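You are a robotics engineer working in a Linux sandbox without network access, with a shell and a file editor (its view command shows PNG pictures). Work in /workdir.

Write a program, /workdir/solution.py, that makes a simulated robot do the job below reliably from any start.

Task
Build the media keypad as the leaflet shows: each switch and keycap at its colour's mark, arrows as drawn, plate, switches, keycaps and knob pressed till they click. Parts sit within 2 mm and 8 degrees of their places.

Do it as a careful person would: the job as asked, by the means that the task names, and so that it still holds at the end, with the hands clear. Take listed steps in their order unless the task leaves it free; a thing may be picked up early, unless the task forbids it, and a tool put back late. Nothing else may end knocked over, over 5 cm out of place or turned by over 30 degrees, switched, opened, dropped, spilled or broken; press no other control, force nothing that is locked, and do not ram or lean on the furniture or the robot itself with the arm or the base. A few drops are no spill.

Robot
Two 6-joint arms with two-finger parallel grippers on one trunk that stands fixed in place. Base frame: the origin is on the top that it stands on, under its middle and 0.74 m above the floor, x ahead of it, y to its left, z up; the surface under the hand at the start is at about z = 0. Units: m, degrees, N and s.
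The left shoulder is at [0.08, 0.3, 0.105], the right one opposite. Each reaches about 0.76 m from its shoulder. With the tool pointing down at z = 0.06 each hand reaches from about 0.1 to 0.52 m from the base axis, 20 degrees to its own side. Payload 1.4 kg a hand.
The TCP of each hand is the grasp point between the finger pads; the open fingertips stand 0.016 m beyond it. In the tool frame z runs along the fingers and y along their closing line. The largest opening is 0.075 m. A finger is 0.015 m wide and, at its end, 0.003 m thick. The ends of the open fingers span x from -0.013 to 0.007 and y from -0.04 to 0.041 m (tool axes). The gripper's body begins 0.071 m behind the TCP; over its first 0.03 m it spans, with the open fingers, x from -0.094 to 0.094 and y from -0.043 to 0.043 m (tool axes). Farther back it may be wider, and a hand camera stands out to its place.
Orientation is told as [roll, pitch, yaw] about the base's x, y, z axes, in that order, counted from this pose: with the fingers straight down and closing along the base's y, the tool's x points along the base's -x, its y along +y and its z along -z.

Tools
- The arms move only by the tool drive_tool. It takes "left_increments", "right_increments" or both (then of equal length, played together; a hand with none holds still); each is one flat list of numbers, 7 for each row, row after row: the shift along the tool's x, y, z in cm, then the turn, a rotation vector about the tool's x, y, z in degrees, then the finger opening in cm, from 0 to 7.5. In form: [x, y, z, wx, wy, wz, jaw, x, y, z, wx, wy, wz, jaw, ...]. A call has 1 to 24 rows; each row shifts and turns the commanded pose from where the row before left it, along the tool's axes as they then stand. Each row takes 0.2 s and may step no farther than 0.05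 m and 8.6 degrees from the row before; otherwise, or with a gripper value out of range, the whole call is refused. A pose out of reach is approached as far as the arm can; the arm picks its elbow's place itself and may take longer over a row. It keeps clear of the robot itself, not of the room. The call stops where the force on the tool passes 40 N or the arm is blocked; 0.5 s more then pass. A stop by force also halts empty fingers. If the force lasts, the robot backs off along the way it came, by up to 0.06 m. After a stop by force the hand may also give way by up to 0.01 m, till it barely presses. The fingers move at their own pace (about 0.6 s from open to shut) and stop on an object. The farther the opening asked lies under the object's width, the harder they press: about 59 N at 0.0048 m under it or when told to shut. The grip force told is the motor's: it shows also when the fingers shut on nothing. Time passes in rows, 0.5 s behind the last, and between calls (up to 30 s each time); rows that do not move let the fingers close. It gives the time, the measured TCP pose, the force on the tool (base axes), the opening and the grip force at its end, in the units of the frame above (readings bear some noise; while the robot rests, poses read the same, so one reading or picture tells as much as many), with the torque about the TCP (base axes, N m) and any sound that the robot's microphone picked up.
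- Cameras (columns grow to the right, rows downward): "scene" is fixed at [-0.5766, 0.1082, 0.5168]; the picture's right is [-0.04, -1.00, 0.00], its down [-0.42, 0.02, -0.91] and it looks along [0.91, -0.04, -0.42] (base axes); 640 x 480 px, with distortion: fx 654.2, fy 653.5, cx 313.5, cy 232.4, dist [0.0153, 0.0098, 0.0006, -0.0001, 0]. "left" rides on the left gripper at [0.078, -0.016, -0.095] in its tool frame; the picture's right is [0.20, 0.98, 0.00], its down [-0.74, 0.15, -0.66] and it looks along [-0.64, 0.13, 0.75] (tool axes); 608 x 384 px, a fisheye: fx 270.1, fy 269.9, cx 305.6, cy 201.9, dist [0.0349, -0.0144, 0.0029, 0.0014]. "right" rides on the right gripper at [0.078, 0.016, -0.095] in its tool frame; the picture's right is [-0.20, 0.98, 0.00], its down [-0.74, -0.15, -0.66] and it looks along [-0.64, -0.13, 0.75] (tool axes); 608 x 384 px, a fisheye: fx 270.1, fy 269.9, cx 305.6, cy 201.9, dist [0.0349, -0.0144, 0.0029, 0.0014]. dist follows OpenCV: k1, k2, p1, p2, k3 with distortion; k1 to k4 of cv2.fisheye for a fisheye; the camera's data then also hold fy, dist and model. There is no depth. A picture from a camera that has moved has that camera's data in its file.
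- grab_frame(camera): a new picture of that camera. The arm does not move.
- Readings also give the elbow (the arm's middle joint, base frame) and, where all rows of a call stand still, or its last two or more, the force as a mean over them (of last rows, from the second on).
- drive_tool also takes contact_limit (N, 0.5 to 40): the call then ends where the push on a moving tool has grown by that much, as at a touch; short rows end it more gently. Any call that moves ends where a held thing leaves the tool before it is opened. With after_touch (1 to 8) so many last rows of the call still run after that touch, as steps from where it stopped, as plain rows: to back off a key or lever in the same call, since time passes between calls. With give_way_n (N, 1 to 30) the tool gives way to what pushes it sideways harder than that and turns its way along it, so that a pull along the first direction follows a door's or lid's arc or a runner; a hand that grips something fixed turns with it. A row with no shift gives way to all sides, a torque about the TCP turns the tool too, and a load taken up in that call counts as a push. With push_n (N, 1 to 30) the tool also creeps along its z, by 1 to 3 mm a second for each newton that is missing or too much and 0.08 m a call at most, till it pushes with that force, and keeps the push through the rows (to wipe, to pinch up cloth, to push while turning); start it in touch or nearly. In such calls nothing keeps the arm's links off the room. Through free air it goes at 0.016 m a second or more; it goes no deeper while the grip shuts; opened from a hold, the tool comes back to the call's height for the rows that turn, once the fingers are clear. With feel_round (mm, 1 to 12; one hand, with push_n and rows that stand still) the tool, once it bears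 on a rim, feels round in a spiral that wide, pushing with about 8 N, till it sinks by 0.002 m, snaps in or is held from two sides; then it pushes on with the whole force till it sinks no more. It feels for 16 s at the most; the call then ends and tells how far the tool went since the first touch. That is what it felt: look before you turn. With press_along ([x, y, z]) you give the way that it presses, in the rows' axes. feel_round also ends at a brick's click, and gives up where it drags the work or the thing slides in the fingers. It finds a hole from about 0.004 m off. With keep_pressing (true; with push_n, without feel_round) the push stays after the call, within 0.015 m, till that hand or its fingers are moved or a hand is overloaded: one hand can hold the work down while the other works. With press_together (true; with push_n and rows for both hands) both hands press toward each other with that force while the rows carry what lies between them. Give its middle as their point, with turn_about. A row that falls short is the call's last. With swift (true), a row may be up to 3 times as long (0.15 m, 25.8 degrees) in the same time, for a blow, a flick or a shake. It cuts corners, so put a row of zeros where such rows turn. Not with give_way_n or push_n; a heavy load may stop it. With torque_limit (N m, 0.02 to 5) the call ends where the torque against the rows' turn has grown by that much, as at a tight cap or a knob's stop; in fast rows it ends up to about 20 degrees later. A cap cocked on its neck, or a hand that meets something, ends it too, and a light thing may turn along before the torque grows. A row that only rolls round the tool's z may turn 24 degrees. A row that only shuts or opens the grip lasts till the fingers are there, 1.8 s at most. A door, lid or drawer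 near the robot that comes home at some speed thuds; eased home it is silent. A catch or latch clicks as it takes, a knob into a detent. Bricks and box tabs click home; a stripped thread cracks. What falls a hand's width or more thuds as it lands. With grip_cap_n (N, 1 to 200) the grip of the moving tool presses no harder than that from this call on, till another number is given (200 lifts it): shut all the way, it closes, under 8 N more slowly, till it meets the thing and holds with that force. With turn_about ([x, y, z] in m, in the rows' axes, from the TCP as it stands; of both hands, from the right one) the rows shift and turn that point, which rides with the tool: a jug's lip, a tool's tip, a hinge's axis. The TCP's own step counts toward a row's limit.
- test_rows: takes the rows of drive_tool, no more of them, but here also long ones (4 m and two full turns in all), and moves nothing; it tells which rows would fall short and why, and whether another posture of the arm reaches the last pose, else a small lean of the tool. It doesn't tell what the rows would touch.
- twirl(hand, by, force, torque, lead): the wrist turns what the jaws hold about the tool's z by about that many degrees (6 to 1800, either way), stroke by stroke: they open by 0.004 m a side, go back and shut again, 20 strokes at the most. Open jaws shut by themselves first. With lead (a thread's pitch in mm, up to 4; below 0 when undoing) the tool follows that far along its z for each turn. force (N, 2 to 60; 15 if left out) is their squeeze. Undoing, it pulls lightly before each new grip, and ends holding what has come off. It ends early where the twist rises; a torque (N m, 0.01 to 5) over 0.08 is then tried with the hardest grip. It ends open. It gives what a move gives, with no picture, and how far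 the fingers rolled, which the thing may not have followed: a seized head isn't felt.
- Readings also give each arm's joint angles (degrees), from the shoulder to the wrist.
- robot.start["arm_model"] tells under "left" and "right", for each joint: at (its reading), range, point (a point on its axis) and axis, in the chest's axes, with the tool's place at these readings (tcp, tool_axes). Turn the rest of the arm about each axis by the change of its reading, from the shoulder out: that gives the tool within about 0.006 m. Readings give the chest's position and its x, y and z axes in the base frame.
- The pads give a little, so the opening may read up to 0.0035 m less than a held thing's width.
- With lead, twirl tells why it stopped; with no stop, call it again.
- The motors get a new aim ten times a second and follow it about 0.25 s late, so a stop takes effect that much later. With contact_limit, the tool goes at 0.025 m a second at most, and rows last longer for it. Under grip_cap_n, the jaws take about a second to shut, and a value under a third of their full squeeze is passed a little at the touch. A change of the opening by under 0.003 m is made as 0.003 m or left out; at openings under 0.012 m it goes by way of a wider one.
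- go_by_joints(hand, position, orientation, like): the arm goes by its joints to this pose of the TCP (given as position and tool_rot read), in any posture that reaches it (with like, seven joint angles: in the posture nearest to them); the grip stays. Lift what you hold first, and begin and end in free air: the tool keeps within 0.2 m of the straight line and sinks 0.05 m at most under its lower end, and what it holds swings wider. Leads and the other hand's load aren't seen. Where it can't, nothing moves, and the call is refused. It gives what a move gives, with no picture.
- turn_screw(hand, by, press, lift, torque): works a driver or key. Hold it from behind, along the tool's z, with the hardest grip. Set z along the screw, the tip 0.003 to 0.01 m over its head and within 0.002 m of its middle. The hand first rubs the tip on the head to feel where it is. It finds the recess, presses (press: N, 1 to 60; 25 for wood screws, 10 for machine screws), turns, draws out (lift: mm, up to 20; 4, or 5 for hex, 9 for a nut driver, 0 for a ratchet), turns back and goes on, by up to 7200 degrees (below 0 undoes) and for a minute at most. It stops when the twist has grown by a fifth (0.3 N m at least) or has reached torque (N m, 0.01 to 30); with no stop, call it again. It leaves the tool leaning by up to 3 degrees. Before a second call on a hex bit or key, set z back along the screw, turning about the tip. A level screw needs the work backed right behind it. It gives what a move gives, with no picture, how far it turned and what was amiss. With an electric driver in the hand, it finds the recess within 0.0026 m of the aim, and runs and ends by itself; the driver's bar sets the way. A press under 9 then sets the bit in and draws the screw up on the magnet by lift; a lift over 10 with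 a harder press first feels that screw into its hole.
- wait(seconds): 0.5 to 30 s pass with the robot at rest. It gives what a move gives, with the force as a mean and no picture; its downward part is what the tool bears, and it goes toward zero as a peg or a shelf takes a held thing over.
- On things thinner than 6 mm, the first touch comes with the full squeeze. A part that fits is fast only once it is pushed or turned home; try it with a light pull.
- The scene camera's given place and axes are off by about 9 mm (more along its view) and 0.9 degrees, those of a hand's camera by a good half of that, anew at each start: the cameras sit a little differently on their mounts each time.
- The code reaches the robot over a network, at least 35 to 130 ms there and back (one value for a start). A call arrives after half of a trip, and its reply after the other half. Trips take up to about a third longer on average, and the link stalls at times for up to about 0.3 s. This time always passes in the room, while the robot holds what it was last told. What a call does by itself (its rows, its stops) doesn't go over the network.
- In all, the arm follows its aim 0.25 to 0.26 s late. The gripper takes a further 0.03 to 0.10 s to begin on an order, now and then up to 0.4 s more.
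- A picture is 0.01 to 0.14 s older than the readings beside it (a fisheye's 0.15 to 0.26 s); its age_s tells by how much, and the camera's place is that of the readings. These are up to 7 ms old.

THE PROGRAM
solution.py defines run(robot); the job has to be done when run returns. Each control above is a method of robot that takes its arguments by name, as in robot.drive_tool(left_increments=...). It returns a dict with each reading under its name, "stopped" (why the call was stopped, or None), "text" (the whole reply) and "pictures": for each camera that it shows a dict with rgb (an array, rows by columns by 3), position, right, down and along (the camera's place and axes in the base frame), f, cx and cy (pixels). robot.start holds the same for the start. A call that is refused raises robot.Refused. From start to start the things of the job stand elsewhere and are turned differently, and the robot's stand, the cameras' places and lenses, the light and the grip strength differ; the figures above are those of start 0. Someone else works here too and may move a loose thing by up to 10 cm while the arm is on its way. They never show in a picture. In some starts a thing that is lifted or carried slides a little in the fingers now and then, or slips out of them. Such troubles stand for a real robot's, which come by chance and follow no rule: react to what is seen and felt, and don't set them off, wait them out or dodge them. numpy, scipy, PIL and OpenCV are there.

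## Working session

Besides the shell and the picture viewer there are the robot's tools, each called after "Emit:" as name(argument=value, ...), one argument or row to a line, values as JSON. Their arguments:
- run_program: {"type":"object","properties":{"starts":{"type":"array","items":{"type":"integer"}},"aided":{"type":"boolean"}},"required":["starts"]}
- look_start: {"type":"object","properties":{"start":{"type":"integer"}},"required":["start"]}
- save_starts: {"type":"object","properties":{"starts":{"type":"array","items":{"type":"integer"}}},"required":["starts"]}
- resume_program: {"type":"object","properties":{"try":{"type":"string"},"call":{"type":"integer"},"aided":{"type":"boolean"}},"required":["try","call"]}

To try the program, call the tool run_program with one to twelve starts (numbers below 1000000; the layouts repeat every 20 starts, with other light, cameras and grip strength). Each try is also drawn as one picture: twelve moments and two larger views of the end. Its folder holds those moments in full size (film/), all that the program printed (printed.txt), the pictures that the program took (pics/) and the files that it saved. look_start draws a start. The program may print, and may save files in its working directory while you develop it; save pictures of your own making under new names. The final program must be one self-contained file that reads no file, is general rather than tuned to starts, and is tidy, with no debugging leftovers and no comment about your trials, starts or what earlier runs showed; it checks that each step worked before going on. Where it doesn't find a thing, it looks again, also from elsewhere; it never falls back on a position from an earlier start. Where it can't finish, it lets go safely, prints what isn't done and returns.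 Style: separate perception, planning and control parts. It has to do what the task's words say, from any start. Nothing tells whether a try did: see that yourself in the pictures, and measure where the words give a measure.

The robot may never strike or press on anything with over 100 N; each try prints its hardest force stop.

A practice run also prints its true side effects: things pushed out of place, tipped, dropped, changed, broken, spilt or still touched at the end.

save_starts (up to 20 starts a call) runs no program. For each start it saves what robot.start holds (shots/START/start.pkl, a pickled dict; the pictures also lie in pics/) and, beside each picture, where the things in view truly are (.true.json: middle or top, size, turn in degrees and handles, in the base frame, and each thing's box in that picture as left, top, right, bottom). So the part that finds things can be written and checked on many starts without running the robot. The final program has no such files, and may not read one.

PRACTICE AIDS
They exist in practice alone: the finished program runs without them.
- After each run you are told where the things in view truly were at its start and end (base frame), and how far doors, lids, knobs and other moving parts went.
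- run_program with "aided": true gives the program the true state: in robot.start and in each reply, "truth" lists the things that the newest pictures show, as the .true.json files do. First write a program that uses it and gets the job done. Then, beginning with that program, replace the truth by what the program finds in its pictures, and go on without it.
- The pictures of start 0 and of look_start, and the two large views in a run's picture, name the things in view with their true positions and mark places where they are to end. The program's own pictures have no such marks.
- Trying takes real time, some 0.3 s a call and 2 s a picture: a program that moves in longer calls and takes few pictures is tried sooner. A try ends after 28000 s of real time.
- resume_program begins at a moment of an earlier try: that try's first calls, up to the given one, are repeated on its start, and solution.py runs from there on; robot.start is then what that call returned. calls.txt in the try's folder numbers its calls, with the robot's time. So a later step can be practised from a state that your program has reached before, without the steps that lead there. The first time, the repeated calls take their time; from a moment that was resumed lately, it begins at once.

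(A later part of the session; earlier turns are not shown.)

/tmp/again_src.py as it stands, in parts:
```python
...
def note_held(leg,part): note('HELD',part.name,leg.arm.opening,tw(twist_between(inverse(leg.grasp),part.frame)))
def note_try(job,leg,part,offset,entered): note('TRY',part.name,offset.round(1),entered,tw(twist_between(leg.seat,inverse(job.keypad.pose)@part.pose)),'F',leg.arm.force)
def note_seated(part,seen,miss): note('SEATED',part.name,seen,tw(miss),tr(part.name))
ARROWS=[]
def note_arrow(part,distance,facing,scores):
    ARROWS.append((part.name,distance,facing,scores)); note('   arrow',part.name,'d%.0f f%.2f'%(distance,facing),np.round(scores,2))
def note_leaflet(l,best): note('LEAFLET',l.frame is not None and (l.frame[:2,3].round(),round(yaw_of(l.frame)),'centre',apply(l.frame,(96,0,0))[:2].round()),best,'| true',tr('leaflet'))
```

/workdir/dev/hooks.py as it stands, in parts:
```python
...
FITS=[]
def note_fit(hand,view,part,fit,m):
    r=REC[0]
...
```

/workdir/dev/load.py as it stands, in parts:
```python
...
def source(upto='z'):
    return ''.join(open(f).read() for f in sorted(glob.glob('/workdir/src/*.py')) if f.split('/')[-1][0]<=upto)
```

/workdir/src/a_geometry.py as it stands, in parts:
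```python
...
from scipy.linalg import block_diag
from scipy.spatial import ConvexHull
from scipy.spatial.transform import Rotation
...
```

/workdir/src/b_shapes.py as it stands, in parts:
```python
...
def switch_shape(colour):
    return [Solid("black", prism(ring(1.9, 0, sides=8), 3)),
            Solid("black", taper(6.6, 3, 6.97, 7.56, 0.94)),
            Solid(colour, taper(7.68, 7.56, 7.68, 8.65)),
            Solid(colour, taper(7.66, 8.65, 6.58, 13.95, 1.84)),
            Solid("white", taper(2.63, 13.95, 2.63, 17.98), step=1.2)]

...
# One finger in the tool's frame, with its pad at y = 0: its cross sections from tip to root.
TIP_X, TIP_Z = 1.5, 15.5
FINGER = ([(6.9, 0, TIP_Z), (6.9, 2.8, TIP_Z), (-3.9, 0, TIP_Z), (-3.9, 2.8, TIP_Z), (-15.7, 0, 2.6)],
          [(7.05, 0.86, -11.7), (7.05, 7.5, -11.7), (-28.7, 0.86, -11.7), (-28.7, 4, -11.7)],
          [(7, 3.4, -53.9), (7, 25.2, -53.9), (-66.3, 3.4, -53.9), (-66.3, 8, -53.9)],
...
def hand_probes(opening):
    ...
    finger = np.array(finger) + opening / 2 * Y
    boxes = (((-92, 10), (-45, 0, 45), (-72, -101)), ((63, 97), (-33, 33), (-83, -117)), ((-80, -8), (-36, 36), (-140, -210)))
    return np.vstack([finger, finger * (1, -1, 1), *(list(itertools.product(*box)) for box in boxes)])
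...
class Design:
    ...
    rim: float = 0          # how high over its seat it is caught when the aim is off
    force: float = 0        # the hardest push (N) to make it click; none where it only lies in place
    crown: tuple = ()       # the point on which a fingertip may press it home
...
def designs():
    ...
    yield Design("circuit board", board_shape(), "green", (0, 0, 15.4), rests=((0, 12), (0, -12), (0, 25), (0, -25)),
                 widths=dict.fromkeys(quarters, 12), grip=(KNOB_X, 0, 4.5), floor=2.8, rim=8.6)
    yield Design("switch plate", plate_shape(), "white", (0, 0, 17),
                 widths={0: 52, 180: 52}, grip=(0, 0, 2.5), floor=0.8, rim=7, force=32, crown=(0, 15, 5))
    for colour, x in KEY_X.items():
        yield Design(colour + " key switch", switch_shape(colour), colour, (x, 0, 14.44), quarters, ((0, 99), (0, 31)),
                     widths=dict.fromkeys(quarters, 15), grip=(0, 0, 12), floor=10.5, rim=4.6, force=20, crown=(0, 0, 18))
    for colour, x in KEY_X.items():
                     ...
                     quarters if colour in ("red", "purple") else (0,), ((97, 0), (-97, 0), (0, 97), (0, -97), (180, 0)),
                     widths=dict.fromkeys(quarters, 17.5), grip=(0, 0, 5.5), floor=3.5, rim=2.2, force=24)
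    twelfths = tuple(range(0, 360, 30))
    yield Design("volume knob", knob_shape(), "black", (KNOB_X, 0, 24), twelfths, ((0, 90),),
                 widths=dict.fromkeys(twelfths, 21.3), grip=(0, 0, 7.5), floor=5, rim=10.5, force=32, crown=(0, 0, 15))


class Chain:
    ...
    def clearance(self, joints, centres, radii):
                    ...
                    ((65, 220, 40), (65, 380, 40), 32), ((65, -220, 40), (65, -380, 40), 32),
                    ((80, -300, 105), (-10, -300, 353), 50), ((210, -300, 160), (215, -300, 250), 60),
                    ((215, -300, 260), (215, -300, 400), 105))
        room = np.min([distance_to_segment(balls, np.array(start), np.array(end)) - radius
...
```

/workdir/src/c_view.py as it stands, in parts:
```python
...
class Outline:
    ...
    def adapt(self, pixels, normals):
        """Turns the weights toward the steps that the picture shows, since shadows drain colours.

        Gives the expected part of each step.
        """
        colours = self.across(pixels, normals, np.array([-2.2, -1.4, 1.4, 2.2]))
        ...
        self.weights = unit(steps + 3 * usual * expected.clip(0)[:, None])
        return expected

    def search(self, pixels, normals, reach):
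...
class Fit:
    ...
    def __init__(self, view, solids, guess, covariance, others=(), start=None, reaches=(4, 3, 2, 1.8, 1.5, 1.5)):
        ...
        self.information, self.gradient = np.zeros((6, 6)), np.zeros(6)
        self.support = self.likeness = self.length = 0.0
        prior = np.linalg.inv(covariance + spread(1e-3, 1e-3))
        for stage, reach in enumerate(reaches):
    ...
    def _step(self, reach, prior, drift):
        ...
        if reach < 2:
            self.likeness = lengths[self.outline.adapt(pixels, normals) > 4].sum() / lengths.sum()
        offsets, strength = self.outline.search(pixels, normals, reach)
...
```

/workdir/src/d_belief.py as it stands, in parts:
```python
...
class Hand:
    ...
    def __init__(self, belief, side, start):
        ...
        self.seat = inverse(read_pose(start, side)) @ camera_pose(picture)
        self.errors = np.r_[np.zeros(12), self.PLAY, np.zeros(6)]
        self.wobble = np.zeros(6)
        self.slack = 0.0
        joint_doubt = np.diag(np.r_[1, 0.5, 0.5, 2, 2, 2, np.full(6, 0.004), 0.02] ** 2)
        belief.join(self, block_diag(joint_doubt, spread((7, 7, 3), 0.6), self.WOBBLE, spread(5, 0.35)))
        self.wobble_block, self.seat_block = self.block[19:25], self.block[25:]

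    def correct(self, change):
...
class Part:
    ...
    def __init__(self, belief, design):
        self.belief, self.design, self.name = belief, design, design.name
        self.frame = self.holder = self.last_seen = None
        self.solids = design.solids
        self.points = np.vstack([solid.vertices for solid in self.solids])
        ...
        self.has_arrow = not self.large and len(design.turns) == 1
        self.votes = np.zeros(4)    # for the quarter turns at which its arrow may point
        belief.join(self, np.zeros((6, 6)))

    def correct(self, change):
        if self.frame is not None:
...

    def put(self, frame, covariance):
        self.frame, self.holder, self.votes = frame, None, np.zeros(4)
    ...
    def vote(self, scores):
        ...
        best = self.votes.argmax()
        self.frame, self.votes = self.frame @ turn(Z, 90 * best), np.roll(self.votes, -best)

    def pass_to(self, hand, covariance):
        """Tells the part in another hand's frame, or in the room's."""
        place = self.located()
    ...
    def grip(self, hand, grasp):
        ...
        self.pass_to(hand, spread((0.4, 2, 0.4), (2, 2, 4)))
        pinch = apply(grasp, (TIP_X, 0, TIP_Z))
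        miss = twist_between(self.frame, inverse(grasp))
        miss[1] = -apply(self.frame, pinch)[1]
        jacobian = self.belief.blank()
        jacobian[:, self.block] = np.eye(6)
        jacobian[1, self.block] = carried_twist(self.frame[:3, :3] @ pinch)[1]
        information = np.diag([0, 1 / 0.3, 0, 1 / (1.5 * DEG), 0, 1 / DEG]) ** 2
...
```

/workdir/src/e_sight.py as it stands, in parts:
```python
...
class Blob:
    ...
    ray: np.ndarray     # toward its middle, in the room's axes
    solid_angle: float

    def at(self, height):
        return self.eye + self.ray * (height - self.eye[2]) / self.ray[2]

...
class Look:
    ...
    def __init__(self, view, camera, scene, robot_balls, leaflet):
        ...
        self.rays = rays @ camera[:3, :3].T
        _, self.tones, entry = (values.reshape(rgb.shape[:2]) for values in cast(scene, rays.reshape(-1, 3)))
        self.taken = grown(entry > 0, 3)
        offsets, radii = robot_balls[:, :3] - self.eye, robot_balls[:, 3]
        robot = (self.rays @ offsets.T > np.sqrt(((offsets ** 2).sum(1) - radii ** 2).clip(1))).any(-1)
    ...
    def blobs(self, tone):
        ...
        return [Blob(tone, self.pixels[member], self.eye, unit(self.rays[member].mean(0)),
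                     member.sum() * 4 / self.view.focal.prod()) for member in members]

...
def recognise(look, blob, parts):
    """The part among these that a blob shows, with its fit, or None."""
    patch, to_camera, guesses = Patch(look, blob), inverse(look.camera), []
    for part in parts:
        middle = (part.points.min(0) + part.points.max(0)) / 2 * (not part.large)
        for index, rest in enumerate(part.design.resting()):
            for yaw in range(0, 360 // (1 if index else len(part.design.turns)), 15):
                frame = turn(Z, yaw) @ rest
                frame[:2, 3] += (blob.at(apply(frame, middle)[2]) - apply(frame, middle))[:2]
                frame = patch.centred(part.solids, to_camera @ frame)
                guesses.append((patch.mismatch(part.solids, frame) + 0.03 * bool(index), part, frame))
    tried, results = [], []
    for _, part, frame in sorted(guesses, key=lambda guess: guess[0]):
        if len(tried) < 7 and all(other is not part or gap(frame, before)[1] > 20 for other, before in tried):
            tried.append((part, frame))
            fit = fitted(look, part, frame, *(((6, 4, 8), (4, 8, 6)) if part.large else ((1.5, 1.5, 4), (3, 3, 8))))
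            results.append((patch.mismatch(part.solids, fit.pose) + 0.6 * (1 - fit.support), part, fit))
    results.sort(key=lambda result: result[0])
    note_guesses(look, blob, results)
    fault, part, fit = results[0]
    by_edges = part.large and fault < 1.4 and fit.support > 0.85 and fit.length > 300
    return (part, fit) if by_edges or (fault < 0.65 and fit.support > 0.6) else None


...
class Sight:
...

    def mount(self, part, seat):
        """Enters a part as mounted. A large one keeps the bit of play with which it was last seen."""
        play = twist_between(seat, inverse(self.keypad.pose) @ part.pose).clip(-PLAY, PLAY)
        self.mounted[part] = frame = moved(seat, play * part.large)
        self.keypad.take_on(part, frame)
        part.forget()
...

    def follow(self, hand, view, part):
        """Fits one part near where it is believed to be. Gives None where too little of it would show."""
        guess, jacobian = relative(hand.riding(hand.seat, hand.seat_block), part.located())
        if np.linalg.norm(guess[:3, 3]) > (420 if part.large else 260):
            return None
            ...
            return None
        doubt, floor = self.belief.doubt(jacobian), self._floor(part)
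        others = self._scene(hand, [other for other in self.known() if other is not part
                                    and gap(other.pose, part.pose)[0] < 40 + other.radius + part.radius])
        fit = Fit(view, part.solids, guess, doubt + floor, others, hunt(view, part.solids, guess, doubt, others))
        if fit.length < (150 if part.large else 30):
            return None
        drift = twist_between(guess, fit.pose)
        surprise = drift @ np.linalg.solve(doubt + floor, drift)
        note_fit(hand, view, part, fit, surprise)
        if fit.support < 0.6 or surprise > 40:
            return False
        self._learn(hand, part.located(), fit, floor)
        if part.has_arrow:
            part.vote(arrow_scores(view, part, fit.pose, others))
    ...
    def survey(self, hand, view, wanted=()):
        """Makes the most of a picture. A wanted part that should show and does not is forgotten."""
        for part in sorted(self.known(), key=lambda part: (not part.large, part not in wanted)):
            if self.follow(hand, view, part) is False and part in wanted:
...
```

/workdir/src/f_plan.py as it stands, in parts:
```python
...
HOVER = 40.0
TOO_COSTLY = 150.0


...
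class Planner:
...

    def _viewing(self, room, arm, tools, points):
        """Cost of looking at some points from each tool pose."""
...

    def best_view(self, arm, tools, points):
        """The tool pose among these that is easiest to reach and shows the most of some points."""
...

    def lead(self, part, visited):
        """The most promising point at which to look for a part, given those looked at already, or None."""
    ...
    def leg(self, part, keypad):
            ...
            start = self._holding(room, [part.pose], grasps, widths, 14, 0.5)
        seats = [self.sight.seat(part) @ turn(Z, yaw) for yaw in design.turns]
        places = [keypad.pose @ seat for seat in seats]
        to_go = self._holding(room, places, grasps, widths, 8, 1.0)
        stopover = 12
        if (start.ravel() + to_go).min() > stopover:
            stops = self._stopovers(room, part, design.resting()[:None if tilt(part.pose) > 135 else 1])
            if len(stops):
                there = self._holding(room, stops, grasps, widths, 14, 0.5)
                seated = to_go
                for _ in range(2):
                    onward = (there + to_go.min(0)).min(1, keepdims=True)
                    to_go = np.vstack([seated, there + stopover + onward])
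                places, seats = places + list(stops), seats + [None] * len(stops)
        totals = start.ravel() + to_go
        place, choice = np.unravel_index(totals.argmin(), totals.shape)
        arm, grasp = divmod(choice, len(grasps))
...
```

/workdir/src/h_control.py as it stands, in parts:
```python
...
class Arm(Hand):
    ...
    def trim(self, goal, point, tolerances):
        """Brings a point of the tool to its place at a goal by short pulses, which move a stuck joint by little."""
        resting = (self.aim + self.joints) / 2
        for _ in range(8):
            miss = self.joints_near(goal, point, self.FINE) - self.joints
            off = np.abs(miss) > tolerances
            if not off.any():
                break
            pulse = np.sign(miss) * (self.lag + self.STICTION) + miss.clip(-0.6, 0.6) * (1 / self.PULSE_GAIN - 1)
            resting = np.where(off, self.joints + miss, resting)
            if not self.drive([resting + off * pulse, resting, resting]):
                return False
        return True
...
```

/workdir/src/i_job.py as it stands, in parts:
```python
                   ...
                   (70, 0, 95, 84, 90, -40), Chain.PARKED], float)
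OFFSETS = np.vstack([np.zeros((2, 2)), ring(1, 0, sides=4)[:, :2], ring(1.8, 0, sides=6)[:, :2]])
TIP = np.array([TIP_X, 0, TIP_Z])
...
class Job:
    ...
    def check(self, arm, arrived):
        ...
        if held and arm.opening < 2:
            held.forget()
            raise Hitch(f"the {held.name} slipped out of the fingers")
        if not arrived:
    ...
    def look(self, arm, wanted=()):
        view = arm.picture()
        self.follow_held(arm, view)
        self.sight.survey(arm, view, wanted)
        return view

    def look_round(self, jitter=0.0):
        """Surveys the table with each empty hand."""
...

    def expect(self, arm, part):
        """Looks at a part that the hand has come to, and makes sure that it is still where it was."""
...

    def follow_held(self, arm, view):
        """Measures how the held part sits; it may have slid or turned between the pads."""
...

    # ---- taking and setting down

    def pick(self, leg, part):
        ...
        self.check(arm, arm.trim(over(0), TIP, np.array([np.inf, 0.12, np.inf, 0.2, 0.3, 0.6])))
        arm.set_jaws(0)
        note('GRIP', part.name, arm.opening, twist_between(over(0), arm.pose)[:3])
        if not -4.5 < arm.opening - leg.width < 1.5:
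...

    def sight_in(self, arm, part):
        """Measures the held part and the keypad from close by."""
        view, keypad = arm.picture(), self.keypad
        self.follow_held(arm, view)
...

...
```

```bash
cd /workdir/dev; cat > bias.py <<'E'
import sys,re
from again import *
run=sys.argv[1]
def patch(s): return s+'''
OUT=[]
def note_try(job,leg,part,offset,entered):
    t=twist_between(job.keypad.pose@leg.seat,part.pose); R=leg.arm.pose[:3,:3]
    y=unit(R[:,1]*(1,1,0)); x=np.cross(y,-Z); A=np.array([x,y,-Z])
    OUT.append((part.name,leg.arm.side,np.degrees(np.arcsin(R[:,2]@x)),A@t[:3],np.degrees(A@t[3:]),twist_between(inverse(leg.grasp),part.frame)))
def note_seated(part,seen,miss):
    n=sum(o[0]==part.name for o in OUT); o=OUT[-1]
    print('R',o[0].replace(' ','_'),o[1],n,'%.0f'%o[2],*o[3].round(2),*o[4].round(1),flush=True)
'''
again(run,None,patch=patch)
E
export OMP_NUM_THREADS=1; ls ../runs | grep 018_ | xargs -P2 -I{} sh -c 'python bias.py {} 2>&1 | grep "^R\|DIV" > /tmp/bias_{}.txt'; python - <<'E'
import glob,numpy as np,collections
np.set_printoptions(suppress=True,precision=2,linewidth=200)
D=collections.defaultdict(list)
for f in glob.glob('/tmp/bias_018*'):
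    for l in open(f):
        w=l.split()
        if w[0]!='R': print(f,l); continue
        k=w[1].split('_')[-1] if 'plate' in w[1] or 'key_s' not in w[1] else 'sw'
        D[k,round(float(w[4])/15)*15].append([float(w[3])]+list(map(float,w[5:])))
for k in sorted(D): a=np.array(D[k]); print(k,len(a),'tries %.1f'%a[:,0].mean(),'mean',a[:,1:].mean(0),'sd',a[:,1:].std(0))
E
```

```text
('board', -30) 1 tries 1.0 mean [-0.13 -0.44 -1.9   1.8  -1.    0.3 ] sd [0. 0. 0. 0. 0. 0.]
('board', -15) 3 tries 1.0 mean [ 1.47 -0.18 -1.09  0.    1.27  0.07] sd [0.32 0.19 0.8  0.08 0.33 0.05]
('board', 0) 8 tries 1.0 mean [ 0.88  0.24 -1.58 -0.38  0.69 -0.01] sd [0.74 0.74 1.01 1.01 0.63 0.08]
('keycap', -30) 2 tries 1.0 mean [ 0.28 -0.04  0.18  0.15  0.15 -0.2 ] sd [0.12 0.11 0.09 0.45 0.25 0.1 ]
('keycap', -15) 5 tries 1.0 mean [ 0.79 -0.01 -0.96  0.1   0.74 -0.2 ] sd [0.62 0.54 0.99 0.42 0.33 0.09]
('keycap', 0) 29 tries 1.0 mean [ 0.75 -0.08 -0.55  0.31  0.33 -0.07] sd [0.37 0.36 0.54 0.44 0.44 0.17]
('keycap', 15) 3 tries 1.0 mean [ 0.53 -0.04  0.12  0.13  0.63  0.03] sd [0.07 0.26 0.32 0.41 0.26 0.21]
('keycap', 30) 1 tries 1.0 mean [-0.73 -0.76  3.15  0.9  -0.3   0.2 ] sd [0. 0. 0. 0. 0. 0.]
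('knob', -30) 1 tries 1.0 mean [ 0.19  0.5  -1.77  0.5   1.1   0.1 ] sd [0. 0. 0. 0. 0. 0.]
('knob', -15) 3 tries 1.0 mean [ 0.95 -0.51 -2.03  0.83  1.47 -0.1 ] sd [0.16 0.01 0.97 0.17 0.26 0.08]
('knob', 0) 4 tries 1.0 mean [ 1.04  0.01 -2.38  0.27  2.05  0.05] sd [0.48 0.76 0.78 1.21 0.64 0.11]
('plate', -30) 1 tries 10.0 mean [ 3.51 -0.53 -2.14 -0.4   0.5  -0.1 ] sd [0. 0. 0. 0. 0. 0.]
('plate', -15) 6 tries 1.0 mean [ 0.53  0.1  -1.55  0.25  0.55 -0.03] sd [0.62 0.52 0.45 0.69 0.7  0.09]
('plate', 0) 5 tries 2.0 mean [ 1.27 -0.1  -2.53  0.42  1.36  0.04] sd [0.44 0.31 0.3  0.31 0.38 0.08]
('sw', -30) 1 tries 1.0 mean [-0.67  0.27 -0.51  0.1   0.3   0.1 ] sd [0. 0. 0. 0. 0. 0.]
('sw', -15) 9 tries 4.0 mean [-0.84  0.09  0.01 -0.02  0.6  -0.13] sd [0.38 0.43 1.07 1.08 0.72 0.21]
('sw', 0) 32 tries 2.8 mean [-0.12 -0.03 -0.32  0.21  0.84 -0.04] sd [0.34 0.42 0.88 0.72 0.6  0.2 ]
```

```bash
cd /workdir/dev; export OMP_NUM_THREADS=1; python gm.py 018_start45 237 241 | tail -1; python - <<'E'
from again import *
N=again('018_start45',237); globals().update({k:v for k,v in N.items() if not k.startswith('__')})
job=JOB[0]; part=[p for p in job.parts if p.name=='green key switch'][0]; pl=job.planner; room=pl.room(part); arm=job.arms[1]
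G=[g for g,w in part.design.grasps()]
for g in G:
    t=part.pose@g
    if tilt(-t)<55:
        q=arm.joints_for(t[None]); 
        if arm.chain.margin(q)[0]<1: continue
        c,r=hand_balls(29,1); pts=apply(arm.tools_at(q),hand_probes(29))
        print('lean %.0f'%tilt(-t),q[0].round(),'margin %.0f clear %.0f crowd %.1f'%(arm.chain.margin(q)[0],arm.chain.clearance(q,c,r)[0],room.crowding(pts,False)[0]),'above',room.cost(arm,arm.joints_for(raised(t[None],40)),29).round(1))
E
```

```text
cpu 22 calls 242
cpu 21 calls 238
lean 17 [ -27.  -44.  153.   75.   74. -109.] margin 9 clear -25 crowd 0.0 above [79.1]
lean 2 [  7. -46. 154.  70.  88. -74.] margin 18 clear -28 crowd 0.0 above [94.3]
lean 13 [ 32. -34. 154.  67.  99. -49.] margin 21 clear -23 crowd 0.0 above [91.6]
lean 28 [ 45. -14. 151.  65. 105. -34.] margin 23 clear -12 crowd 0.0 above [73.6]
lean 43 [ 51.   6. 147.  64. 108. -24.] margin 24 clear -10 crowd 0.1 above [41.7]
lean 28 [ 11. -41. 153.  77. 116. 112.] margin 6 clear -30 crowd 0.0 above [inf]
lean 13 [-23. -48. 154.  70. 103.  75.] margin 18 clear -31 crowd 0.0 above [100.3]
lean 2 [-50. -39. 153.  66.  89.  48.] margin 22 clear -23 crowd 0.0 above [78.6]
lean 17 [-65. -22. 150.  64.  81.  32.] margin 24 clear -9 crowd 0.0 above [44.8]
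lean 32 [-73.  -3. 146.  64.  76.  22.] margin 24 clear -14 crowd 0.0 above [16.8]
lean 47 [-77.  16. 140.  67.  74.  15.] margin 21 clear -22 crowd 0.1 above [16.9]
lean 30 [-47. -75. 158.  71.  72. -35.] margin 13 clear -31 crowd 0.0 above [109.9]
lean 16 [-26. -54. 155.  63.  84. -16.] margin 20 clear -38 crowd 0.0 above [249.]
lean 2 [-20. -32. 150.  61.  88. -11.] margin 25 clear -58 crowd 0.0 above [195.7]
lean 15 [-17. -12. 143.  63.  90.  -9.] margin 25 clear -39 crowd 0.0 above [104.]
lean 30 [-16.   6. 136.  67.  91.  -8.] margin 21 clear -17 crowd 0.0 above [45.6]
lean 45 [-15.  23. 128.  73.  92.  -7.] margin 15 clear 1 crowd 0.9 above [17.]
```

View /workdir/v/a.png

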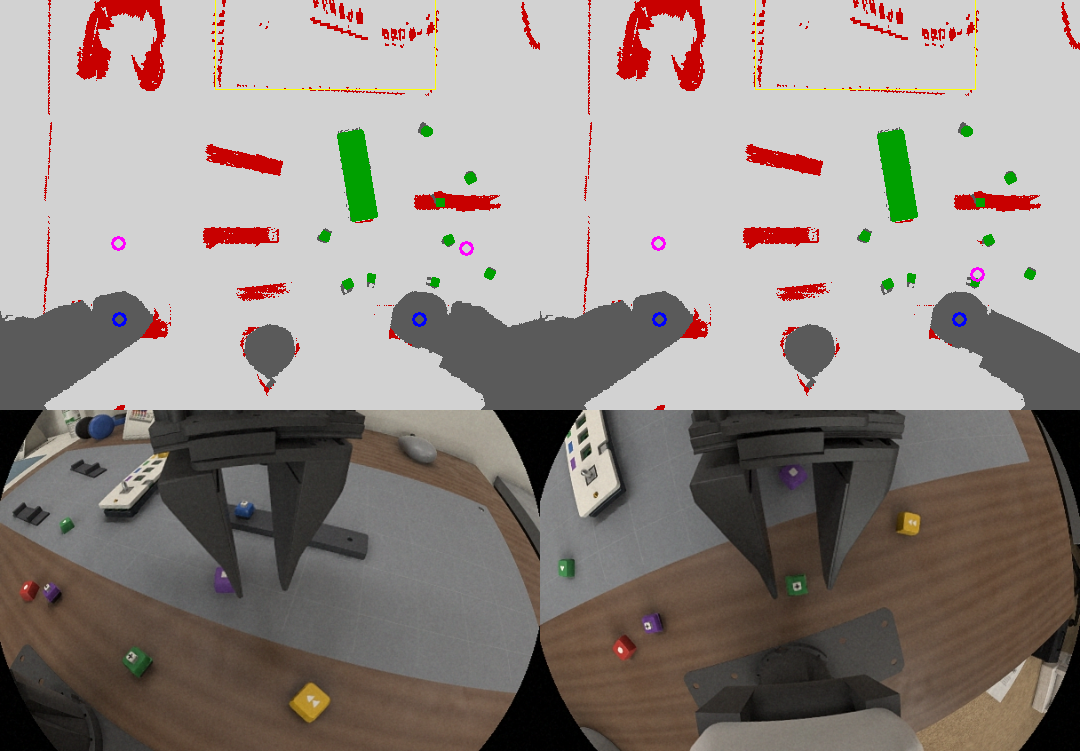

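```bash
cd /workdir; dev/n.sh 018_start45 283 290 "fit \|guess\|arrow" | head -5; grep -h "route right" runs/018_start45/notes.txt | sed -n '1,200p' | awk '$1=="[284"||$1=="[285"||$1=="[286"'
```

```text
[284 378] FOUND green sw [ 134.9 -333.3 2.3] yaw -10 tilt 32 | true [ 144. -330. 8.] yaw 169 tilt 31
[284 378] leg green sw right cost 3.4 2.75 tilt 0.0 to [ 365.45 -172.95 14.33] SEAT
[284 378] route right [-27. -0.24 128.84 81.2 99.09 73.2 ] worst 0.51 ends [0. 0.51] bend [0. 0. 0. 0. 0. 0.]
[284 378] route right [-27.    -0.24 128.84  81.2   99.09  73.2 ] worst 0.51 ends [0.   0.51] bend [0. 0. 0. 0. 0. 0.]
```

```bash
cd /workdir; cp -r src src_018; python - <<'E'
import re
def edit(name,*pairs):
    p='/workdir/src/'+name; s=open(p).read()
    for a,b in pairs:
        assert s.count(a)==1,(name,s.count(a),a[:70])
        s=s.replace(a,b)
    open(p,'w').write(s)
edit('b_shapes.py',
('''            Solid("black", taper(6.6, 3, 6.97, 7.56, 0.94)),
            Solid(colour, taper(7.68, 7.56, 7.68, 8.65)),
            Solid(colour, taper(7.66, 8.65, 6.58, 13.95, 1.84)),
            Solid("white", taper(2.63, 13.95, 2.63, 17.98), step=1.2)]''',
'''            Solid("black", taper(6.55, 3.05, 6.91, 7.57, 0.94)),
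            Solid(colour, taper(7.62, 7.57, 7.62, 8.65)),
            Solid(colour, taper(7.6, 8.65, 6.53, 13.91, 1.84)),
            Solid("white", taper(2.61, 13.91, 2.61, 17.91), step=1.2)]'''),
('''(((-92, 10), (-45, 0, 45), (-72, -101)), ((63, 97), (-33, 33), (-83, -117)), ((-80, -8), (-36, 36), (-140, -210)))''',
'''(((-94, 10), range(-45, 46, 15), (-71, -101)), ((63, 97), (-33, 0, 33), (-83, -117)),
             ((-80, -8), (-36, 36), (-140, -210)))'''),
('''    force: float = 0 ''','''    sunk: float = 0         # how high it seems to stand at most once it has gone in
    force: float = 0 '''),
('floor=2.8, rim=8.6)','floor=2.8, rim=8.6, sunk=4.5)'),
('rim=7, force=32,','rim=7, sunk=3.2, force=32,'),
('''widths=dict.fromkeys(quarters, 15), grip=(0, 0, 12), floor=10.5, rim=4.6, force=20, crown=(0, 0, 18))''',
'''widths=dict.fromkeys(quarters, 15), grip=(0, 0, 11.5), floor=9.4,
                     rim=4.6, sunk=1.5, force=20, crown=(0, 0, 18))'''),
('''floor=3.5, rim=2.2, force=24)''','''floor=3.5,
                     rim=2.2, sunk=0.5, force=24, crown=(0, 0, CAP_TOP))'''),
('''floor=5, rim=10.5, force=32,''','''floor=5,
                 rim=10.5, sunk=4, force=32,'''),
('''((80, -300, 105), (-10, -300, 353), 50), ((210, -300, 160), (215, -300, 250), 60),
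                    ((215, -300, 260), (215, -300, 400), 105))''','''((80, -300, 105), (-10, -300, 353), 65), ((210, -300, 160), (215, -300, 250), 80),
                    ((215, -300, 260), (215, -300, 400), 130))'''),
('''TIP_X, TIP_Z = 1.5, 15.5
''','''TIP_X, TIP_Z = 1.5, 15.5
TIP = np.array([TIP_X, 0, TIP_Z])
'''))
edit('d_belief.py',
('''        self.errors = np.r_[np.zeros(12), self.PLAY, np.zeros(6)]''','''        self.errors = np.r_[0, 0.6, np.zeros(10), self.PLAY, np.zeros(4), -0.6 * DEG, 0]'''),
('''np.r_[1, 0.5, 0.5, 2, 2, 2,''','''np.r_[1, 0.5, 0.5, 2.5, 2, 2.5,'''),
('''spread((7, 7, 3), 0.6), self.WOBBLE, spread(5, 0.35)))
        self.wobble_block, self.seat_block = self.block[19:25], self.block[25:]
''','''spread(40, 0.6), self.WOBBLE, spread(5, 0.35)))
        self.wobble_block, self.seat_block = self.block[19:25], self.block[25:]
        self._anchor()

    def _anchor(self):
        """However the joints err, the fingertips start out within some millimetres of where they are read."""
        information = np.eye(3) / 3 ** 2
        miss = twist_between(self.pose, self.chain.tool(self.joints))[:3]
        self.belief.learn(self.jacobian()[:3], information, information @ miss)
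'''),
('''        self.frame = self.holder = self.last_seen = None
''','''        self.frame = self.holder = self.pinch = self.last_seen = None
'''),
('''        self.votes = np.zeros(4)    # for the quarter turns at which its arrow may point
''','''        self.votes = np.zeros(4)    # for the quarter turns at which its arrow may point
        self.lenience = 0.0         # how much worse than usual a picture may match it and still be taken for it
        self.tampings = 0
'''),
('''    def put(self, frame, covariance):''','''    def alternatives(self):
        """How it may have moved since it was last seen, the usual first: each a rarity, a frame and a covariance."""
        if not self.holder:
            yield 0, self.frame, np.zeros((6, 6))
            yield 0.13, self.frame, spread((3, 3, 1), (0.5, 0.5, 2) if self.large else (4, 4, 8))
            if self.large:
                yield 0.22, self.frame, spread((14, 14, 3), (1, 1, 5))
            return
        for rarity, angle in ((0, 0), (0.13, 0), (0.2, -15), (0.2, 15), (0.22, -30), (0.22, 30)):
            frame = shift(*TIP) @ turn(Y, angle) @ shift(*-TIP) @ self.frame
            slide = spread((1.8, 0.3, 1.8), (1.5, 6, 1.5)) if rarity else spread((0.15, 0.03, 0.15), (0.1, 0.5, 0.1))
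            pivot = carried_twist(frame[:3, 3] - TIP)
            yield rarity, frame, pivot @ slide @ pivot.T

    def strays(self, frame):
        """Whether a frame in the tool would have the part too far from where it was pinched to be still held."""
        return np.linalg.norm(apply(frame, self.pinch) - TIP) > 5 + self.radius / 8

    def put(self, frame, covariance):'''),
('''        self.frame, self.votes = self.frame @ turn(Z, 90 * best), np.roll(self.votes, -best)
''','''        self.frame, self.votes = self.frame @ turn(Z, 90 * best), np.roll(self.votes, -best)
        if self.holder:
            self.pinch = apply(turn(Z, -90 * best), self.pinch)
'''),
('''        pinch = apply(grasp, (TIP_X, 0, TIP_Z))
        miss = twist_between(self.frame, inverse(grasp))
        miss[1] = -apply(self.frame, pinch)[1]
''','''        self.pinch, self.tampings = apply(grasp, TIP), 0
        miss = twist_between(self.frame, inverse(grasp))
        miss[1] = -apply(self.frame, self.pinch)[1]
'''),
('self.frame[:3, :3] @ pinch)[1]','self.frame[:3, :3] @ self.pinch)[1]'))
edit('e_sight.py',
('''    solid_angle: float

''','''    solid_angle: float
    backdrop: float     # the height of the known things behind it

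'''),
('''        _, self.tones, entry = (values.reshape(rgb.shape[:2]) for values in cast(scene, rays.reshape(-1, 3)))
        self.taken = grown(entry > 0, 3)
''','''        depth, self.tones, entry = (values.reshape(rgb.shape[:2]) for values in cast(scene, rays.reshape(-1, 3)))
        self.heights = np.where(entry > 0, self.eye[2] + depth * self.rays[..., 2], 0)
        self.taken = ~grown(~grown(entry > 0, 13), 10)
'''),
('''member.sum() * 4 / self.view.focal.prod()) for member in members]''','''member.sum() * 4 / self.view.focal.prod(), np.median(self.heights[member])) for member in members]'''),
('''    """The part among these that a blob shows, with its fit, or None."""
    patch, to_camera, guesses = Patch(look, blob), inverse(look.camera), []
    for part in parts:
        middle = (part.points.min(0) + part.points.max(0)) / 2 * (not part.large)
        for index, rest in enumerate(part.design.resting()):
            for yaw in range(0, 360 // (1 if index else len(part.design.turns)), 15):
                frame = turn(Z, yaw) @ rest
                frame[:2, 3] += (blob.at(apply(frame, middle)[2]) - apply(frame, middle))[:2]
                frame = patch.centred(part.solids, to_camera @ frame)
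                guesses.append((patch.mismatch(part.solids, frame) + 0.03 * bool(index), part, frame))
    tried, results = [], []
    for _, part, frame in sorted(guesses, key=lambda guess: guess[0]):
        if len(tried) < 7 and all(other is not part or gap(frame, before)[1] > 20 for other, before in tried):
            tried.append((part, frame))
            fit = fitted(look, part, frame, *(((6, 4, 8), (4, 8, 6)) if part.large else ((1.5, 1.5, 4), (3, 3, 8))))
            results.append((patch.mismatch(part.solids, fit.pose) + 0.6 * (1 - fit.support), part, fit))
    results.sort(key=lambda result: result[0])
    note_guesses(look, blob, results)
    fault, part, fit = results[0]
    by_edges = part.large and fault < 1.4 and fit.support > 0.85 and fit.length > 300
    return (part, fit) if by_edges or (fault < 0.65 and fit.support > 0.6) else None
''','''    """The part among these that a blob shows, lying on the table or on a known thing, with its fit; or None."""
    patch, to_camera, guesses = Patch(look, blob), inverse(look.camera), []
    floors = (0, blob.backdrop - 2) if 12 < blob.backdrop < 45 else (0,)
    for part, floor in itertools.product(parts, floors):
        middle = (part.points.min(0) + part.points.max(0)) / 2 * (not part.large)
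        for index, rest in enumerate(part.design.resting()):
            for yaw in range(0, 360 // (1 if index else len(part.design.turns)), 15):
                frame = shift(z=floor) @ turn(Z, yaw) @ rest
                frame[:2, 3] += (blob.at(apply(frame, middle)[2]) - apply(frame, middle))[:2]
                frame = patch.centred(part.solids, to_camera @ frame)
                guesses.append((patch.mismatch(part.solids, frame) + 0.03 * bool(index), part, floor, frame))
    tried, results = [], []
    for _, part, floor, frame in sorted(guesses, key=lambda guess: guess[0]):
        if len(tried) < 7 and all(other is not part or gap(frame, before)[1] > 20 for other, before in tried):
            tried.append((part, frame))
            doubt = ((6, 4, 8), (4, 8, 6)) if part.large else ((2, 2, 5), 10) if floor else ((1.5, 1.5, 4), (3, 3, 8))
            fit = fitted(look, part, frame, *doubt)
            results.append((patch.mismatch(part.solids, fit.pose) + 0.6 * (1 - fit.support), part, fit))
    results.sort(key=lambda result: result[0])
    note_guesses(look, blob, results)
    fault, part, fit = results[0]
    by_edges = fit.support > 0.85 and fit.length > (300 if part.large else 60)
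    allowed = part.lenience + (0.65 if not by_edges else 1.4 if part.large else 1.0)
    return (part, fit) if fault < allowed and fit.support > 0.6 else None
'''),
('''    def follow(self, hand, view, part):
        """Fits one part near where it is believed to be. Gives None where too little of it would show."""
        guess, jacobian = relative(hand.riding(hand.seat, hand.seat_block), part.located())
''','''    def follow(self, hand, view, part):
        """Fits one part where it is believed to be, or close by. Gives None where too little of it would show."""
        guess, jacobian = relative(hand.riding(hand.seat, hand.seat_block), part.located())
'''),
('''        doubt, floor = self.belief.doubt(jacobian), self._floor(part)
        others = self._scene(hand, [other for other in self.known() if other is not part
                                    and gap(other.pose, part.pose)[0] < 40 + other.radius + part.radius])
        fit = Fit(view, part.solids, guess, doubt + floor, others, hunt(view, part.solids, guess, doubt, others))
        if fit.length < (150 if part.large else 30):
            return None
        drift = twist_between(guess, fit.pose)
        surprise = drift @ np.linalg.solve(doubt + floor, drift)
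        note_fit(hand, view, part, fit, surprise)
        if fit.support < 0.6 or surprise > 40:
            return False
        self._learn(hand, part.located(), fit, floor)
''','''        floor, own = self._floor(part), jacobian[:, part.block]
        others = self._scene(hand, [other for other in self.known() if other is not part
                                    and gap(other.pose, part.pose)[0] < 40 + other.radius + part.radius])
        best, choice = 0.57, None
        for rarity, frame, leeway in part.alternatives():
            if best > 0.95 - rarity:
                break
            start, doubt = guess @ inverse(part.frame) @ frame, self.belief.doubt(jacobian) + own @ leeway @ own.T
            fit = Fit(view, part.solids, start, doubt + floor, others, hunt(view, part.solids, start, doubt, others))
            enough = fit.length > (150 if part.large else 30)
            if not enough and not rarity:
                return None
            drift = twist_between(start, fit.pose)
            surprise = drift @ np.linalg.solve(doubt + floor, drift)
            score = fit.support - rarity - max(0, surprise - 12) / 100
            note_fit(hand, view, part, fit, surprise, rarity)
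            if enough and score > best and not (part.holder and part.strays(hand.seat @ fit.pose)):
                best, choice = score, (frame, leeway, fit)
        if not choice:
            return False
        part.frame, leeway, fit = choice
        self.belief.loosen(part.block, leeway)
        self._learn(hand, part.located(), fit, floor)
'''),
('''key=lambda part: (not part.large, part not in wanted)):''','''key=lambda part: (not part.holder, not part.large, part not in wanted)):'''),
('''    def mount(self, part, seat):''','''    def sitting(self, part):
        """The nearest of a part's seats, and its pose in the frame of that seat."""
        seats = [self.seat(part) @ turn(Z, yaw) for yaw in part.design.turns]
        in_keypad = inverse(self.keypad.pose) @ part.pose
        seat = min(seats, key=lambda seat: gap(seat, in_keypad)[1])
        return seat, inverse(seat) @ in_keypad

    def is_seated(self, part, margin):
        """Whether a part that is not held stands in its seat, within so many mm at its far ends."""
        ends = np.c_[PINS, np.zeros(3)] if part.large else ring(11, 0, sides=4)
        misses = np.abs(apply(self.sitting(part)[1], ends) - ends)
        return not part.holder and (misses < margin + (part.design.sunk - 0.5) / 2 * Z).all()

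    def lose(self, part):
        """Notes that a part has slipped from the fingers. From just over its seat it may have dropped into it."""
        seat, sitting = self.sitting(part) if self.keypad.frame is not None else (None, shift(z=np.inf))
        part.forget()
        if np.hypot(*sitting[:2, 3]) < 4 and sitting[2, 3] < part.design.rim + 10:
            part.put(self.keypad.pose @ seat @ shift(z=1), spread(2, 2 if part.large else 8))

    def mount(self, part, seat):'''),
('''    def mount(self, part, seat):
        """Enters a part as mounted. A large one keeps the bit of play with which it was last seen."""
        play = twist_between(seat, inverse(self.keypad.pose) @ part.pose).clip(-PLAY, PLAY)
        self.mounted[part] = frame = moved(seat, play * part.large)
''','''    def mount(self, part):
        """Enters a part as mounted. A large one keeps the bit of play with which it was last seen."""
        seat, sitting = self.sitting(part)
        play = twist_between(np.eye(4), sitting).clip(-PLAY, PLAY)
        self.mounted[part] = frame = moved(seat, play * part.large)
'''))
edit('f_plan.py',
('''TOO_COSTLY = 150.0
''','''STOPOVER = 18.0     # the cost of setting a part down and taking it anew
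TOO_COSTLY = 150.0
'''),
('''    def _viewing(self, room, arm, tools, points):''','''    def outlook(self, arm, joints, wander):
        """A posture for a survey near the given one, drawn in as far as it takes to stay well off the leaflet."""
        shares = np.linspace(0, 1, 6)
        joints = joints + wander * self.random.uniform((0, -4, 0, -8, -10, -18), (10, 0, 4, 0, 10, 18))
        postures = joints + shares[:, None] * np.minimum(joints[1] + 20, 30) * np.array([0, -1, 0.9, 0.1, 0, 0])
        nearness = self.sight.leaflet.intrusion(apply(arm.tools_at(postures), hand_probes(75))).max(1) + 80
        return postures[(self.room().cost(arm, postures, 75, True) + 0.2 * nearness.clip(0) + 3 * shares).argmin()]

    def _viewing(self, room, arm, tools, points):'''),
('''        seats = [self.sight.seat(part) @ turn(Z, yaw) for yaw in design.turns]
        places = [keypad.pose @ seat for seat in seats]
        to_go = self._holding(room, places, grasps, widths, 8, 1.0)
        stopover = 12
        if (start.ravel() + to_go).min() > stopover:
            stops = self._stopovers(room, part, design.resting()[:None if tilt(part.pose) > 135 else 1])
            if len(stops):
                there = self._holding(room, stops, grasps, widths, 14, 0.5)
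                seated = to_go
                for _ in range(2):
                    onward = (there + to_go.min(0)).min(1, keepdims=True)
                    to_go = np.vstack([seated, there + stopover + onward])
                places, seats = places + list(stops), seats + [None] * len(stops)
        totals = start.ravel() + to_go
''','''        seats = [self.sight.seat(part) @ turn(Z, yaw) for yaw in design.turns]
        places = [keypad.pose @ seat for seat in seats]
        to_go = seated = self._holding(room, places, grasps, widths, 8, 1.3)
        there, resting = seated[:0], design.resting()
        for rests, worth in ((resting[:1], STOPOVER), ([] if part.large else resting[1:], 2.5 * STOPOVER)):
            stops = self._stopovers(room, part, rests) if rests and (start.ravel() + to_go).min() > worth else []
            if len(stops):
                places, seats = places + list(stops), seats + [None] * len(stops)
                there = np.vstack([there, self._holding(room, stops, grasps, widths, 14, 0.5)])
                for _ in range(2):
                    to_go = np.vstack([seated, there + STOPOVER + (there + to_go.min(0)).min(1, keepdims=True)])
        totals = start.ravel() + to_go
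'''))
edit('h_control.py',
('''        """Brings a point of the tool to its place at a goal by short pulses, which move a stuck joint by little."""
        resting = (self.aim + self.joints) / 2
        for _ in range(8):
            miss = self.joints_near(goal, point, self.FINE) - self.joints
            off = np.abs(miss) > tolerances
            if not off.any():
                break
''','''        """Brings a point of the tool to its place at a goal by short pulses, which move a stuck joint by little.

        It ends where the joints that hold still give way, since the hand then bears on something.
        """
        resting, elbow = (self.aim + self.joints) / 2, self.joints[2]
        for _ in range(8):
            miss = self.joints_near(goal, point, self.FINE) - self.joints
            off = np.abs(miss) > tolerances
            if not off.any() or elbow - self.joints[2] > 0.8:
                break
'''))
E
sed -i 's/def note_fit(hand,view,part,fit,m):/def note_fit(hand,view,part,fit,m,rarity=0):/; s/fit.length,fit.support,getattr(fit,.likeness.,0),m))/fit.length,fit.support,getattr(fit,"likeness",0),m),"r%.2f"%rarity if rarity else "")/' dev/hooks.py; grep -n "def note_fit" -A4 dev/hooks.py | tail -2; grep -n "likeness" src/*.py | wc -l
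```

```text
47-    note('   fit',part.name,'len %.0f sup %.2f like %.2f m %.1f'%(fit.length,fit.support,getattr(fit,"likeness",0),m),"r%.2f"%rarity if rarity else "")
48-JOB=[None]; GUESSES=[]
3
```

```bash
cd /workdir; cat > dev/ed.py <<'E'
def edit(name,*pairs):
    p='/workdir/src/'+name; s=open(p).read()
    for a,b in pairs:
        assert s.count(a)==1,(name,s.count(a),a[:70])
        s=s.replace(a,b)
    open(p,'w').write(s)
def between(name,start,end,new):
    p='/workdir/src/'+name; s=open(p).read()
    assert s.count(start)==1,(start,s.count(start)); i=s.index(start); j=s.index(end,i)
    open(p,'w').write(s[:i]+new+s[j:])
E
cd dev; python - <<'E'
from ed import *
edit('a_geometry.py',('from scipy.spatial import ConvexHull','from scipy.ndimage import binary_fill_holes\nfrom scipy.spatial import ConvexHull'))
edit('e_sight.py',('self.taken = ~grown(~grown(entry > 0, 13), 10)','self.taken = grown(binary_fill_holes(entry >= 0) & (entry != 0), 3)'))
edit('c_view.py',
('''        """Turns the weights toward the steps that the picture shows, since shadows drain colours.

        Gives the expected part of each step.
        """''','''        """Turns the weights toward the steps that the picture shows, since shadows drain colours."""'''),
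('''        return expected
''',''),
('''        self.support = self.likeness = self.length = 0.0
        prior''','''        self.support = self.length = 0.0
        prior'''),
('self.support = self.likeness = self.length = 0.0\n                return','self.support = self.length = 0.0\n                return'),
('self.likeness = lengths[self.outline.adapt(pixels, normals) > 4].sum() / lengths.sum()','self.outline.adapt(pixels, normals)'))
edit('i_job.py',
('TIP = np.array([TIP_X, 0, TIP_Z])\n',''),
('''            held.forget()
            raise Hitch(f"the {held.name} slipped''','''            self.sight.lose(held)
            raise Hitch(f"the {held.name} slipped'''),
('''        self.follow_held(arm, view)
        self.sight.survey(arm, view, wanted)''','''        self.sight.survey(arm, view, wanted)'''))
between('i_job.py','    def look_round(','    def expect(','''    def look_round(self, wander=False):
        """Surveys the table with each empty hand."""
        for arm in self.arms:
            for joints in [] if self.sight.held_by(arm) else SURVEY:
                with contextlib.suppress(Hitch):
                    self.travel(arm, self.planner.outlook(arm, joints, wander), 75)
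                    self.sight.overlook(arm, arm.picture())
            self.sight.leaflet.locate()

    def find(self, part):
        """Follows up sightings till a part is recognised; where they run out, the hands look round again."""
        visited, rounds = [], 0
        while part.frame is None:
            point = self.planner.lead(part, visited)
            if point is None or len(visited) > 8:
                if rounds == 4:
                    raise Impasse(f"the {part.name} is not to be found")
                visited, rounds = [], rounds + 1
                part.lenience = 0.15 * rounds
                self.look_round(wander=True)
                continue
            visited.append(point)
            arm, tool = self.planner.viewpoint(point, part.large, self.active) or (None, None)
            if arm:
                self.planner.shun(arm, tool)
                with contextlib.suppress(Hitch):
                    self.travel(arm, arm.joints_for(tool))
                    self.look(arm)

''')
between('i_job.py','    def follow_held(','    # ---- taking','')
edit('i_job.py',
('''        arm.set_jaws(0)
        note('GRIP',''','''        if gap(over(0), arm.pose)[0] > 3:
            raise Hitch(f"the hand does not get down to the {part.name}")
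        arm.set_jaws(0)
        note('GRIP','''))
between('i_job.py','    def sitting(','    def press(','''    def sight_in(self, arm, part):
        """Measures the held part and the keypad from close by."""
        view = arm.picture()
        self.sight.follow(arm, view, part)
        if self.sight.follow(arm, view, self.keypad) is False and not part.large:
            raise Hitch("the keypad does not lie as it did")

    def insert(self, leg, part):
        """Lowers the held part into its seat, searching round the aim where it is caught on the rim."""
        arm, design, keypad = leg.arm, part.design, self.keypad

        def over(height, offset=(0, 0)):
            if leg.has_slid(part):
                raise Hitch(f"the {part.name} has turned in the fingers")
            return keypad.pose @ leg.seat @ shift(*offset, height) @ inverse(part.frame)

        def sitting():
            return inverse(keypad.pose @ leg.seat) @ part.pose

        def approach(height, offset=(0, 0)):
            for _ in range(3):
                self.line(arm, over(height, offset))
                self.sight_in(arm, part)
                if max(gap(shift(*offset, height), sitting())) < 2.2 + height / 15:
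                    break

        for offsets in BESIDE if part.large else [[(0, 0)]]:
            tool = self.planner.best_view(arm, [over(HOVER, offset) for offset in offsets], keypad)
            self.travel(arm, arm.joints_for(tool))
            self.expect(arm, keypad)
        approach(design.rim + 16)
        clicks, highest = arm.clicks, 0
        for count, offset in enumerate(SEARCH * (1.3 if part.large else 0.7)):
            approach(design.rim + 4, offset)
            tolerances = np.array([np.inf, np.inf, np.inf, 0.06, 0.08, 0.15 if part.large else 0.5])
            self.check(arm, arm.trim(over(design.rim, offset), part.frame[:3, 3], tolerances))
            self.check(arm, arm.sink(over(-2), part.frame[:3, 3]))
            entered = sitting()[2, 3] < (design.rim + design.sunk) / 2 + 0.3
            note_try(self, leg, part, offset, entered)
            if entered or design.rim < 3 or count % 4 == 3:
                self.press(arm, part.frame[:3, 3], design.force)
                part.loosen((0.3, 0.05, 0.5), (0.2, 1, 0.2))
            keypad.loosen((0.3, 0.3, 0), (0, 0, 0.15))
            highest = max(highest, sitting()[2, 3])
            if arm.clicks > clicks or sitting()[2, 3] < max(design.sunk, highest - 1.3 - design.rim / 3):
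                self.let_go(arm, part, leg.width)
                return self.inspect(arm, part, arm.clicks > clicks)
        raise Hitch(f"the {part.name} does not go in")

''')
between('i_job.py','    def tamp(','    def mount(','''    def tamp(self, part):
        """Presses a part home with the shut fingertips, where it stands in its seat but has not clicked."""

        def over(height, axes):
            return shift(*apply(part.pose, part.design.crown) + height * Z) @ pose(rotation=axes[:3, :3]) @ shift(*-TIP)

        poses = [over(30, turn(Z, yaw) @ pose(rotation=POINTING_DOWN) @ turn(Y, pitch))
                 for yaw in range(0, 360, 30) for pitch in (-30, -15, 0, 15)]
        arm, tool = self.planner.handiest(poses, self.active)
        self.planner.shun(arm, tool)
        self.travel(arm, arm.joints_for(tool), 0)
        self.look(arm, [part])
        if part.frame is None or not self.sight.is_seated(part, 2.5):
            raise Hitch(f"the {part.name} does not stand in its seat")
        self.line(arm, over(5, tool))
        self.sight.follow(arm, arm.picture(), self.keypad)
        clicks = arm.clicks
        part.tampings += 1
        self.check(arm, arm.trim(over(2, tool), TIP, np.array([np.inf, np.inf, np.inf, 0.15, 0.15, np.inf])))
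        self.check(arm, arm.sink(over(-3, tool), TIP))
        self.press(arm, TIP, part.design.force + 4)
        arm.line(raised(arm.pose, HOVER))
        part.loosen(0.7, 1.5)
        self.inspect(arm, part, arm.clicks > clicks)

    def inspect(self, arm, part, clicked):
        """Looks how a part sits in its seat, and counts it as mounted once it has clicked.

        So is one that sits truly and yields no more to the fingertips, as its click may have gone unheard.
        """
        self.keypad.loosen((0.5, 0.5, 0), (0, 0, 0.3))
        view = arm.picture()
        seen = self.sight.follow(arm, view, part)
        self.sight.follow(arm, view, self.keypad)
        note_seated(part, (seen, clicked), twist_between(np.eye(4), self.sight.sitting(part)[1]))
        if clicked or (seen and part.tampings >= 2 and self.sight.is_seated(part, 1.2)):
            self.sight.mount(part)
        elif seen is False:
            part.forget()

    def advance(self, part):
        """Takes the next step toward mounting a part."""
        self.find(self.keypad)
        self.find(part)
        if self.sight.is_seated(part, 3 if part.large else 2.2) and part.tampings < 2:
            return self.tamp(part) if part.design.force else self.sight.mount(part)
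        leg = self.planner.leg(part, self.keypad) or (part.holder and self.planner.riddance(part))
        if not leg:
            if not part.holder:
                part.forget()
            raise Hitch(f"there is no way to bring the {part.name} to its place")
        tool = (leg.place if part.holder else part.pose) @ leg.grasp
        try:
            (self.pick if not part.holder else self.set_down if leg.seat is None else self.insert)(leg, part)
        except Hitch:
            self.planner.shun(leg.arm, tool)
            raise

''')
edit('i_job.py',
('''OFFSETS = np.vstack(''','''BESIDE = [list(itertools.product((-60, 0, 60), (side * 50, side * 75))) for side in (-1, 1)]
SEARCH = np.vstack('''),
('''            self.sight.fit_fingers(arm, arm.view)
            self.sight.survey(arm, arm.view)
            arm.align_aim(arm.joints + (0, -2, -2, 4, 0, 0))
            arm.align_aim(arm.joints + (0, -2, 0, 2, 0, 0))
''','''            self.sight.overlook(arm, arm.view)
            arm.align_aim(arm.joints + (0, -2, -2, 4, 0, 0))
            arm.align_aim(arm.joints + (0, -2, 0, 2, 0, 0))
        self.sight.leaflet.locate()
'''))
between('f_plan.py','    def best_view(','    def lead(','''    def best_view(self, arm, tools, part):
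        """The tool pose among these that is easiest to reach and shows the most of a part."""
        return tools[self._viewing(self.room(), arm, np.array(tools), apply(part.pose, part.contour())).argmin()]

    def handiest(self, tools, active):
        """The arm and the tool pose among these that are best for pressing down with shut fingers."""
        room, tools = self.room(), np.array(tools)
        costs = np.array([room.cost(arm, arm.joints_for(tools), 0) + self._shunning(arm, tools)
                          + (tilt(-tools) / 10) ** 2 + 3 * (arm is not active) for arm in self.arms])
        arm, tool = np.unravel_index(costs.argmin(), costs.shape)
        return self.arms[arm], tools[tool]

''')
E
grep -n "follow_held\|\.sitting(leg\|lies_on_pins\|OFFSETS" ../src/*.py; python build.py; cd ..; python -m pyflakes solution.py 2>/dev/null | head
```

```text
(no output)
```

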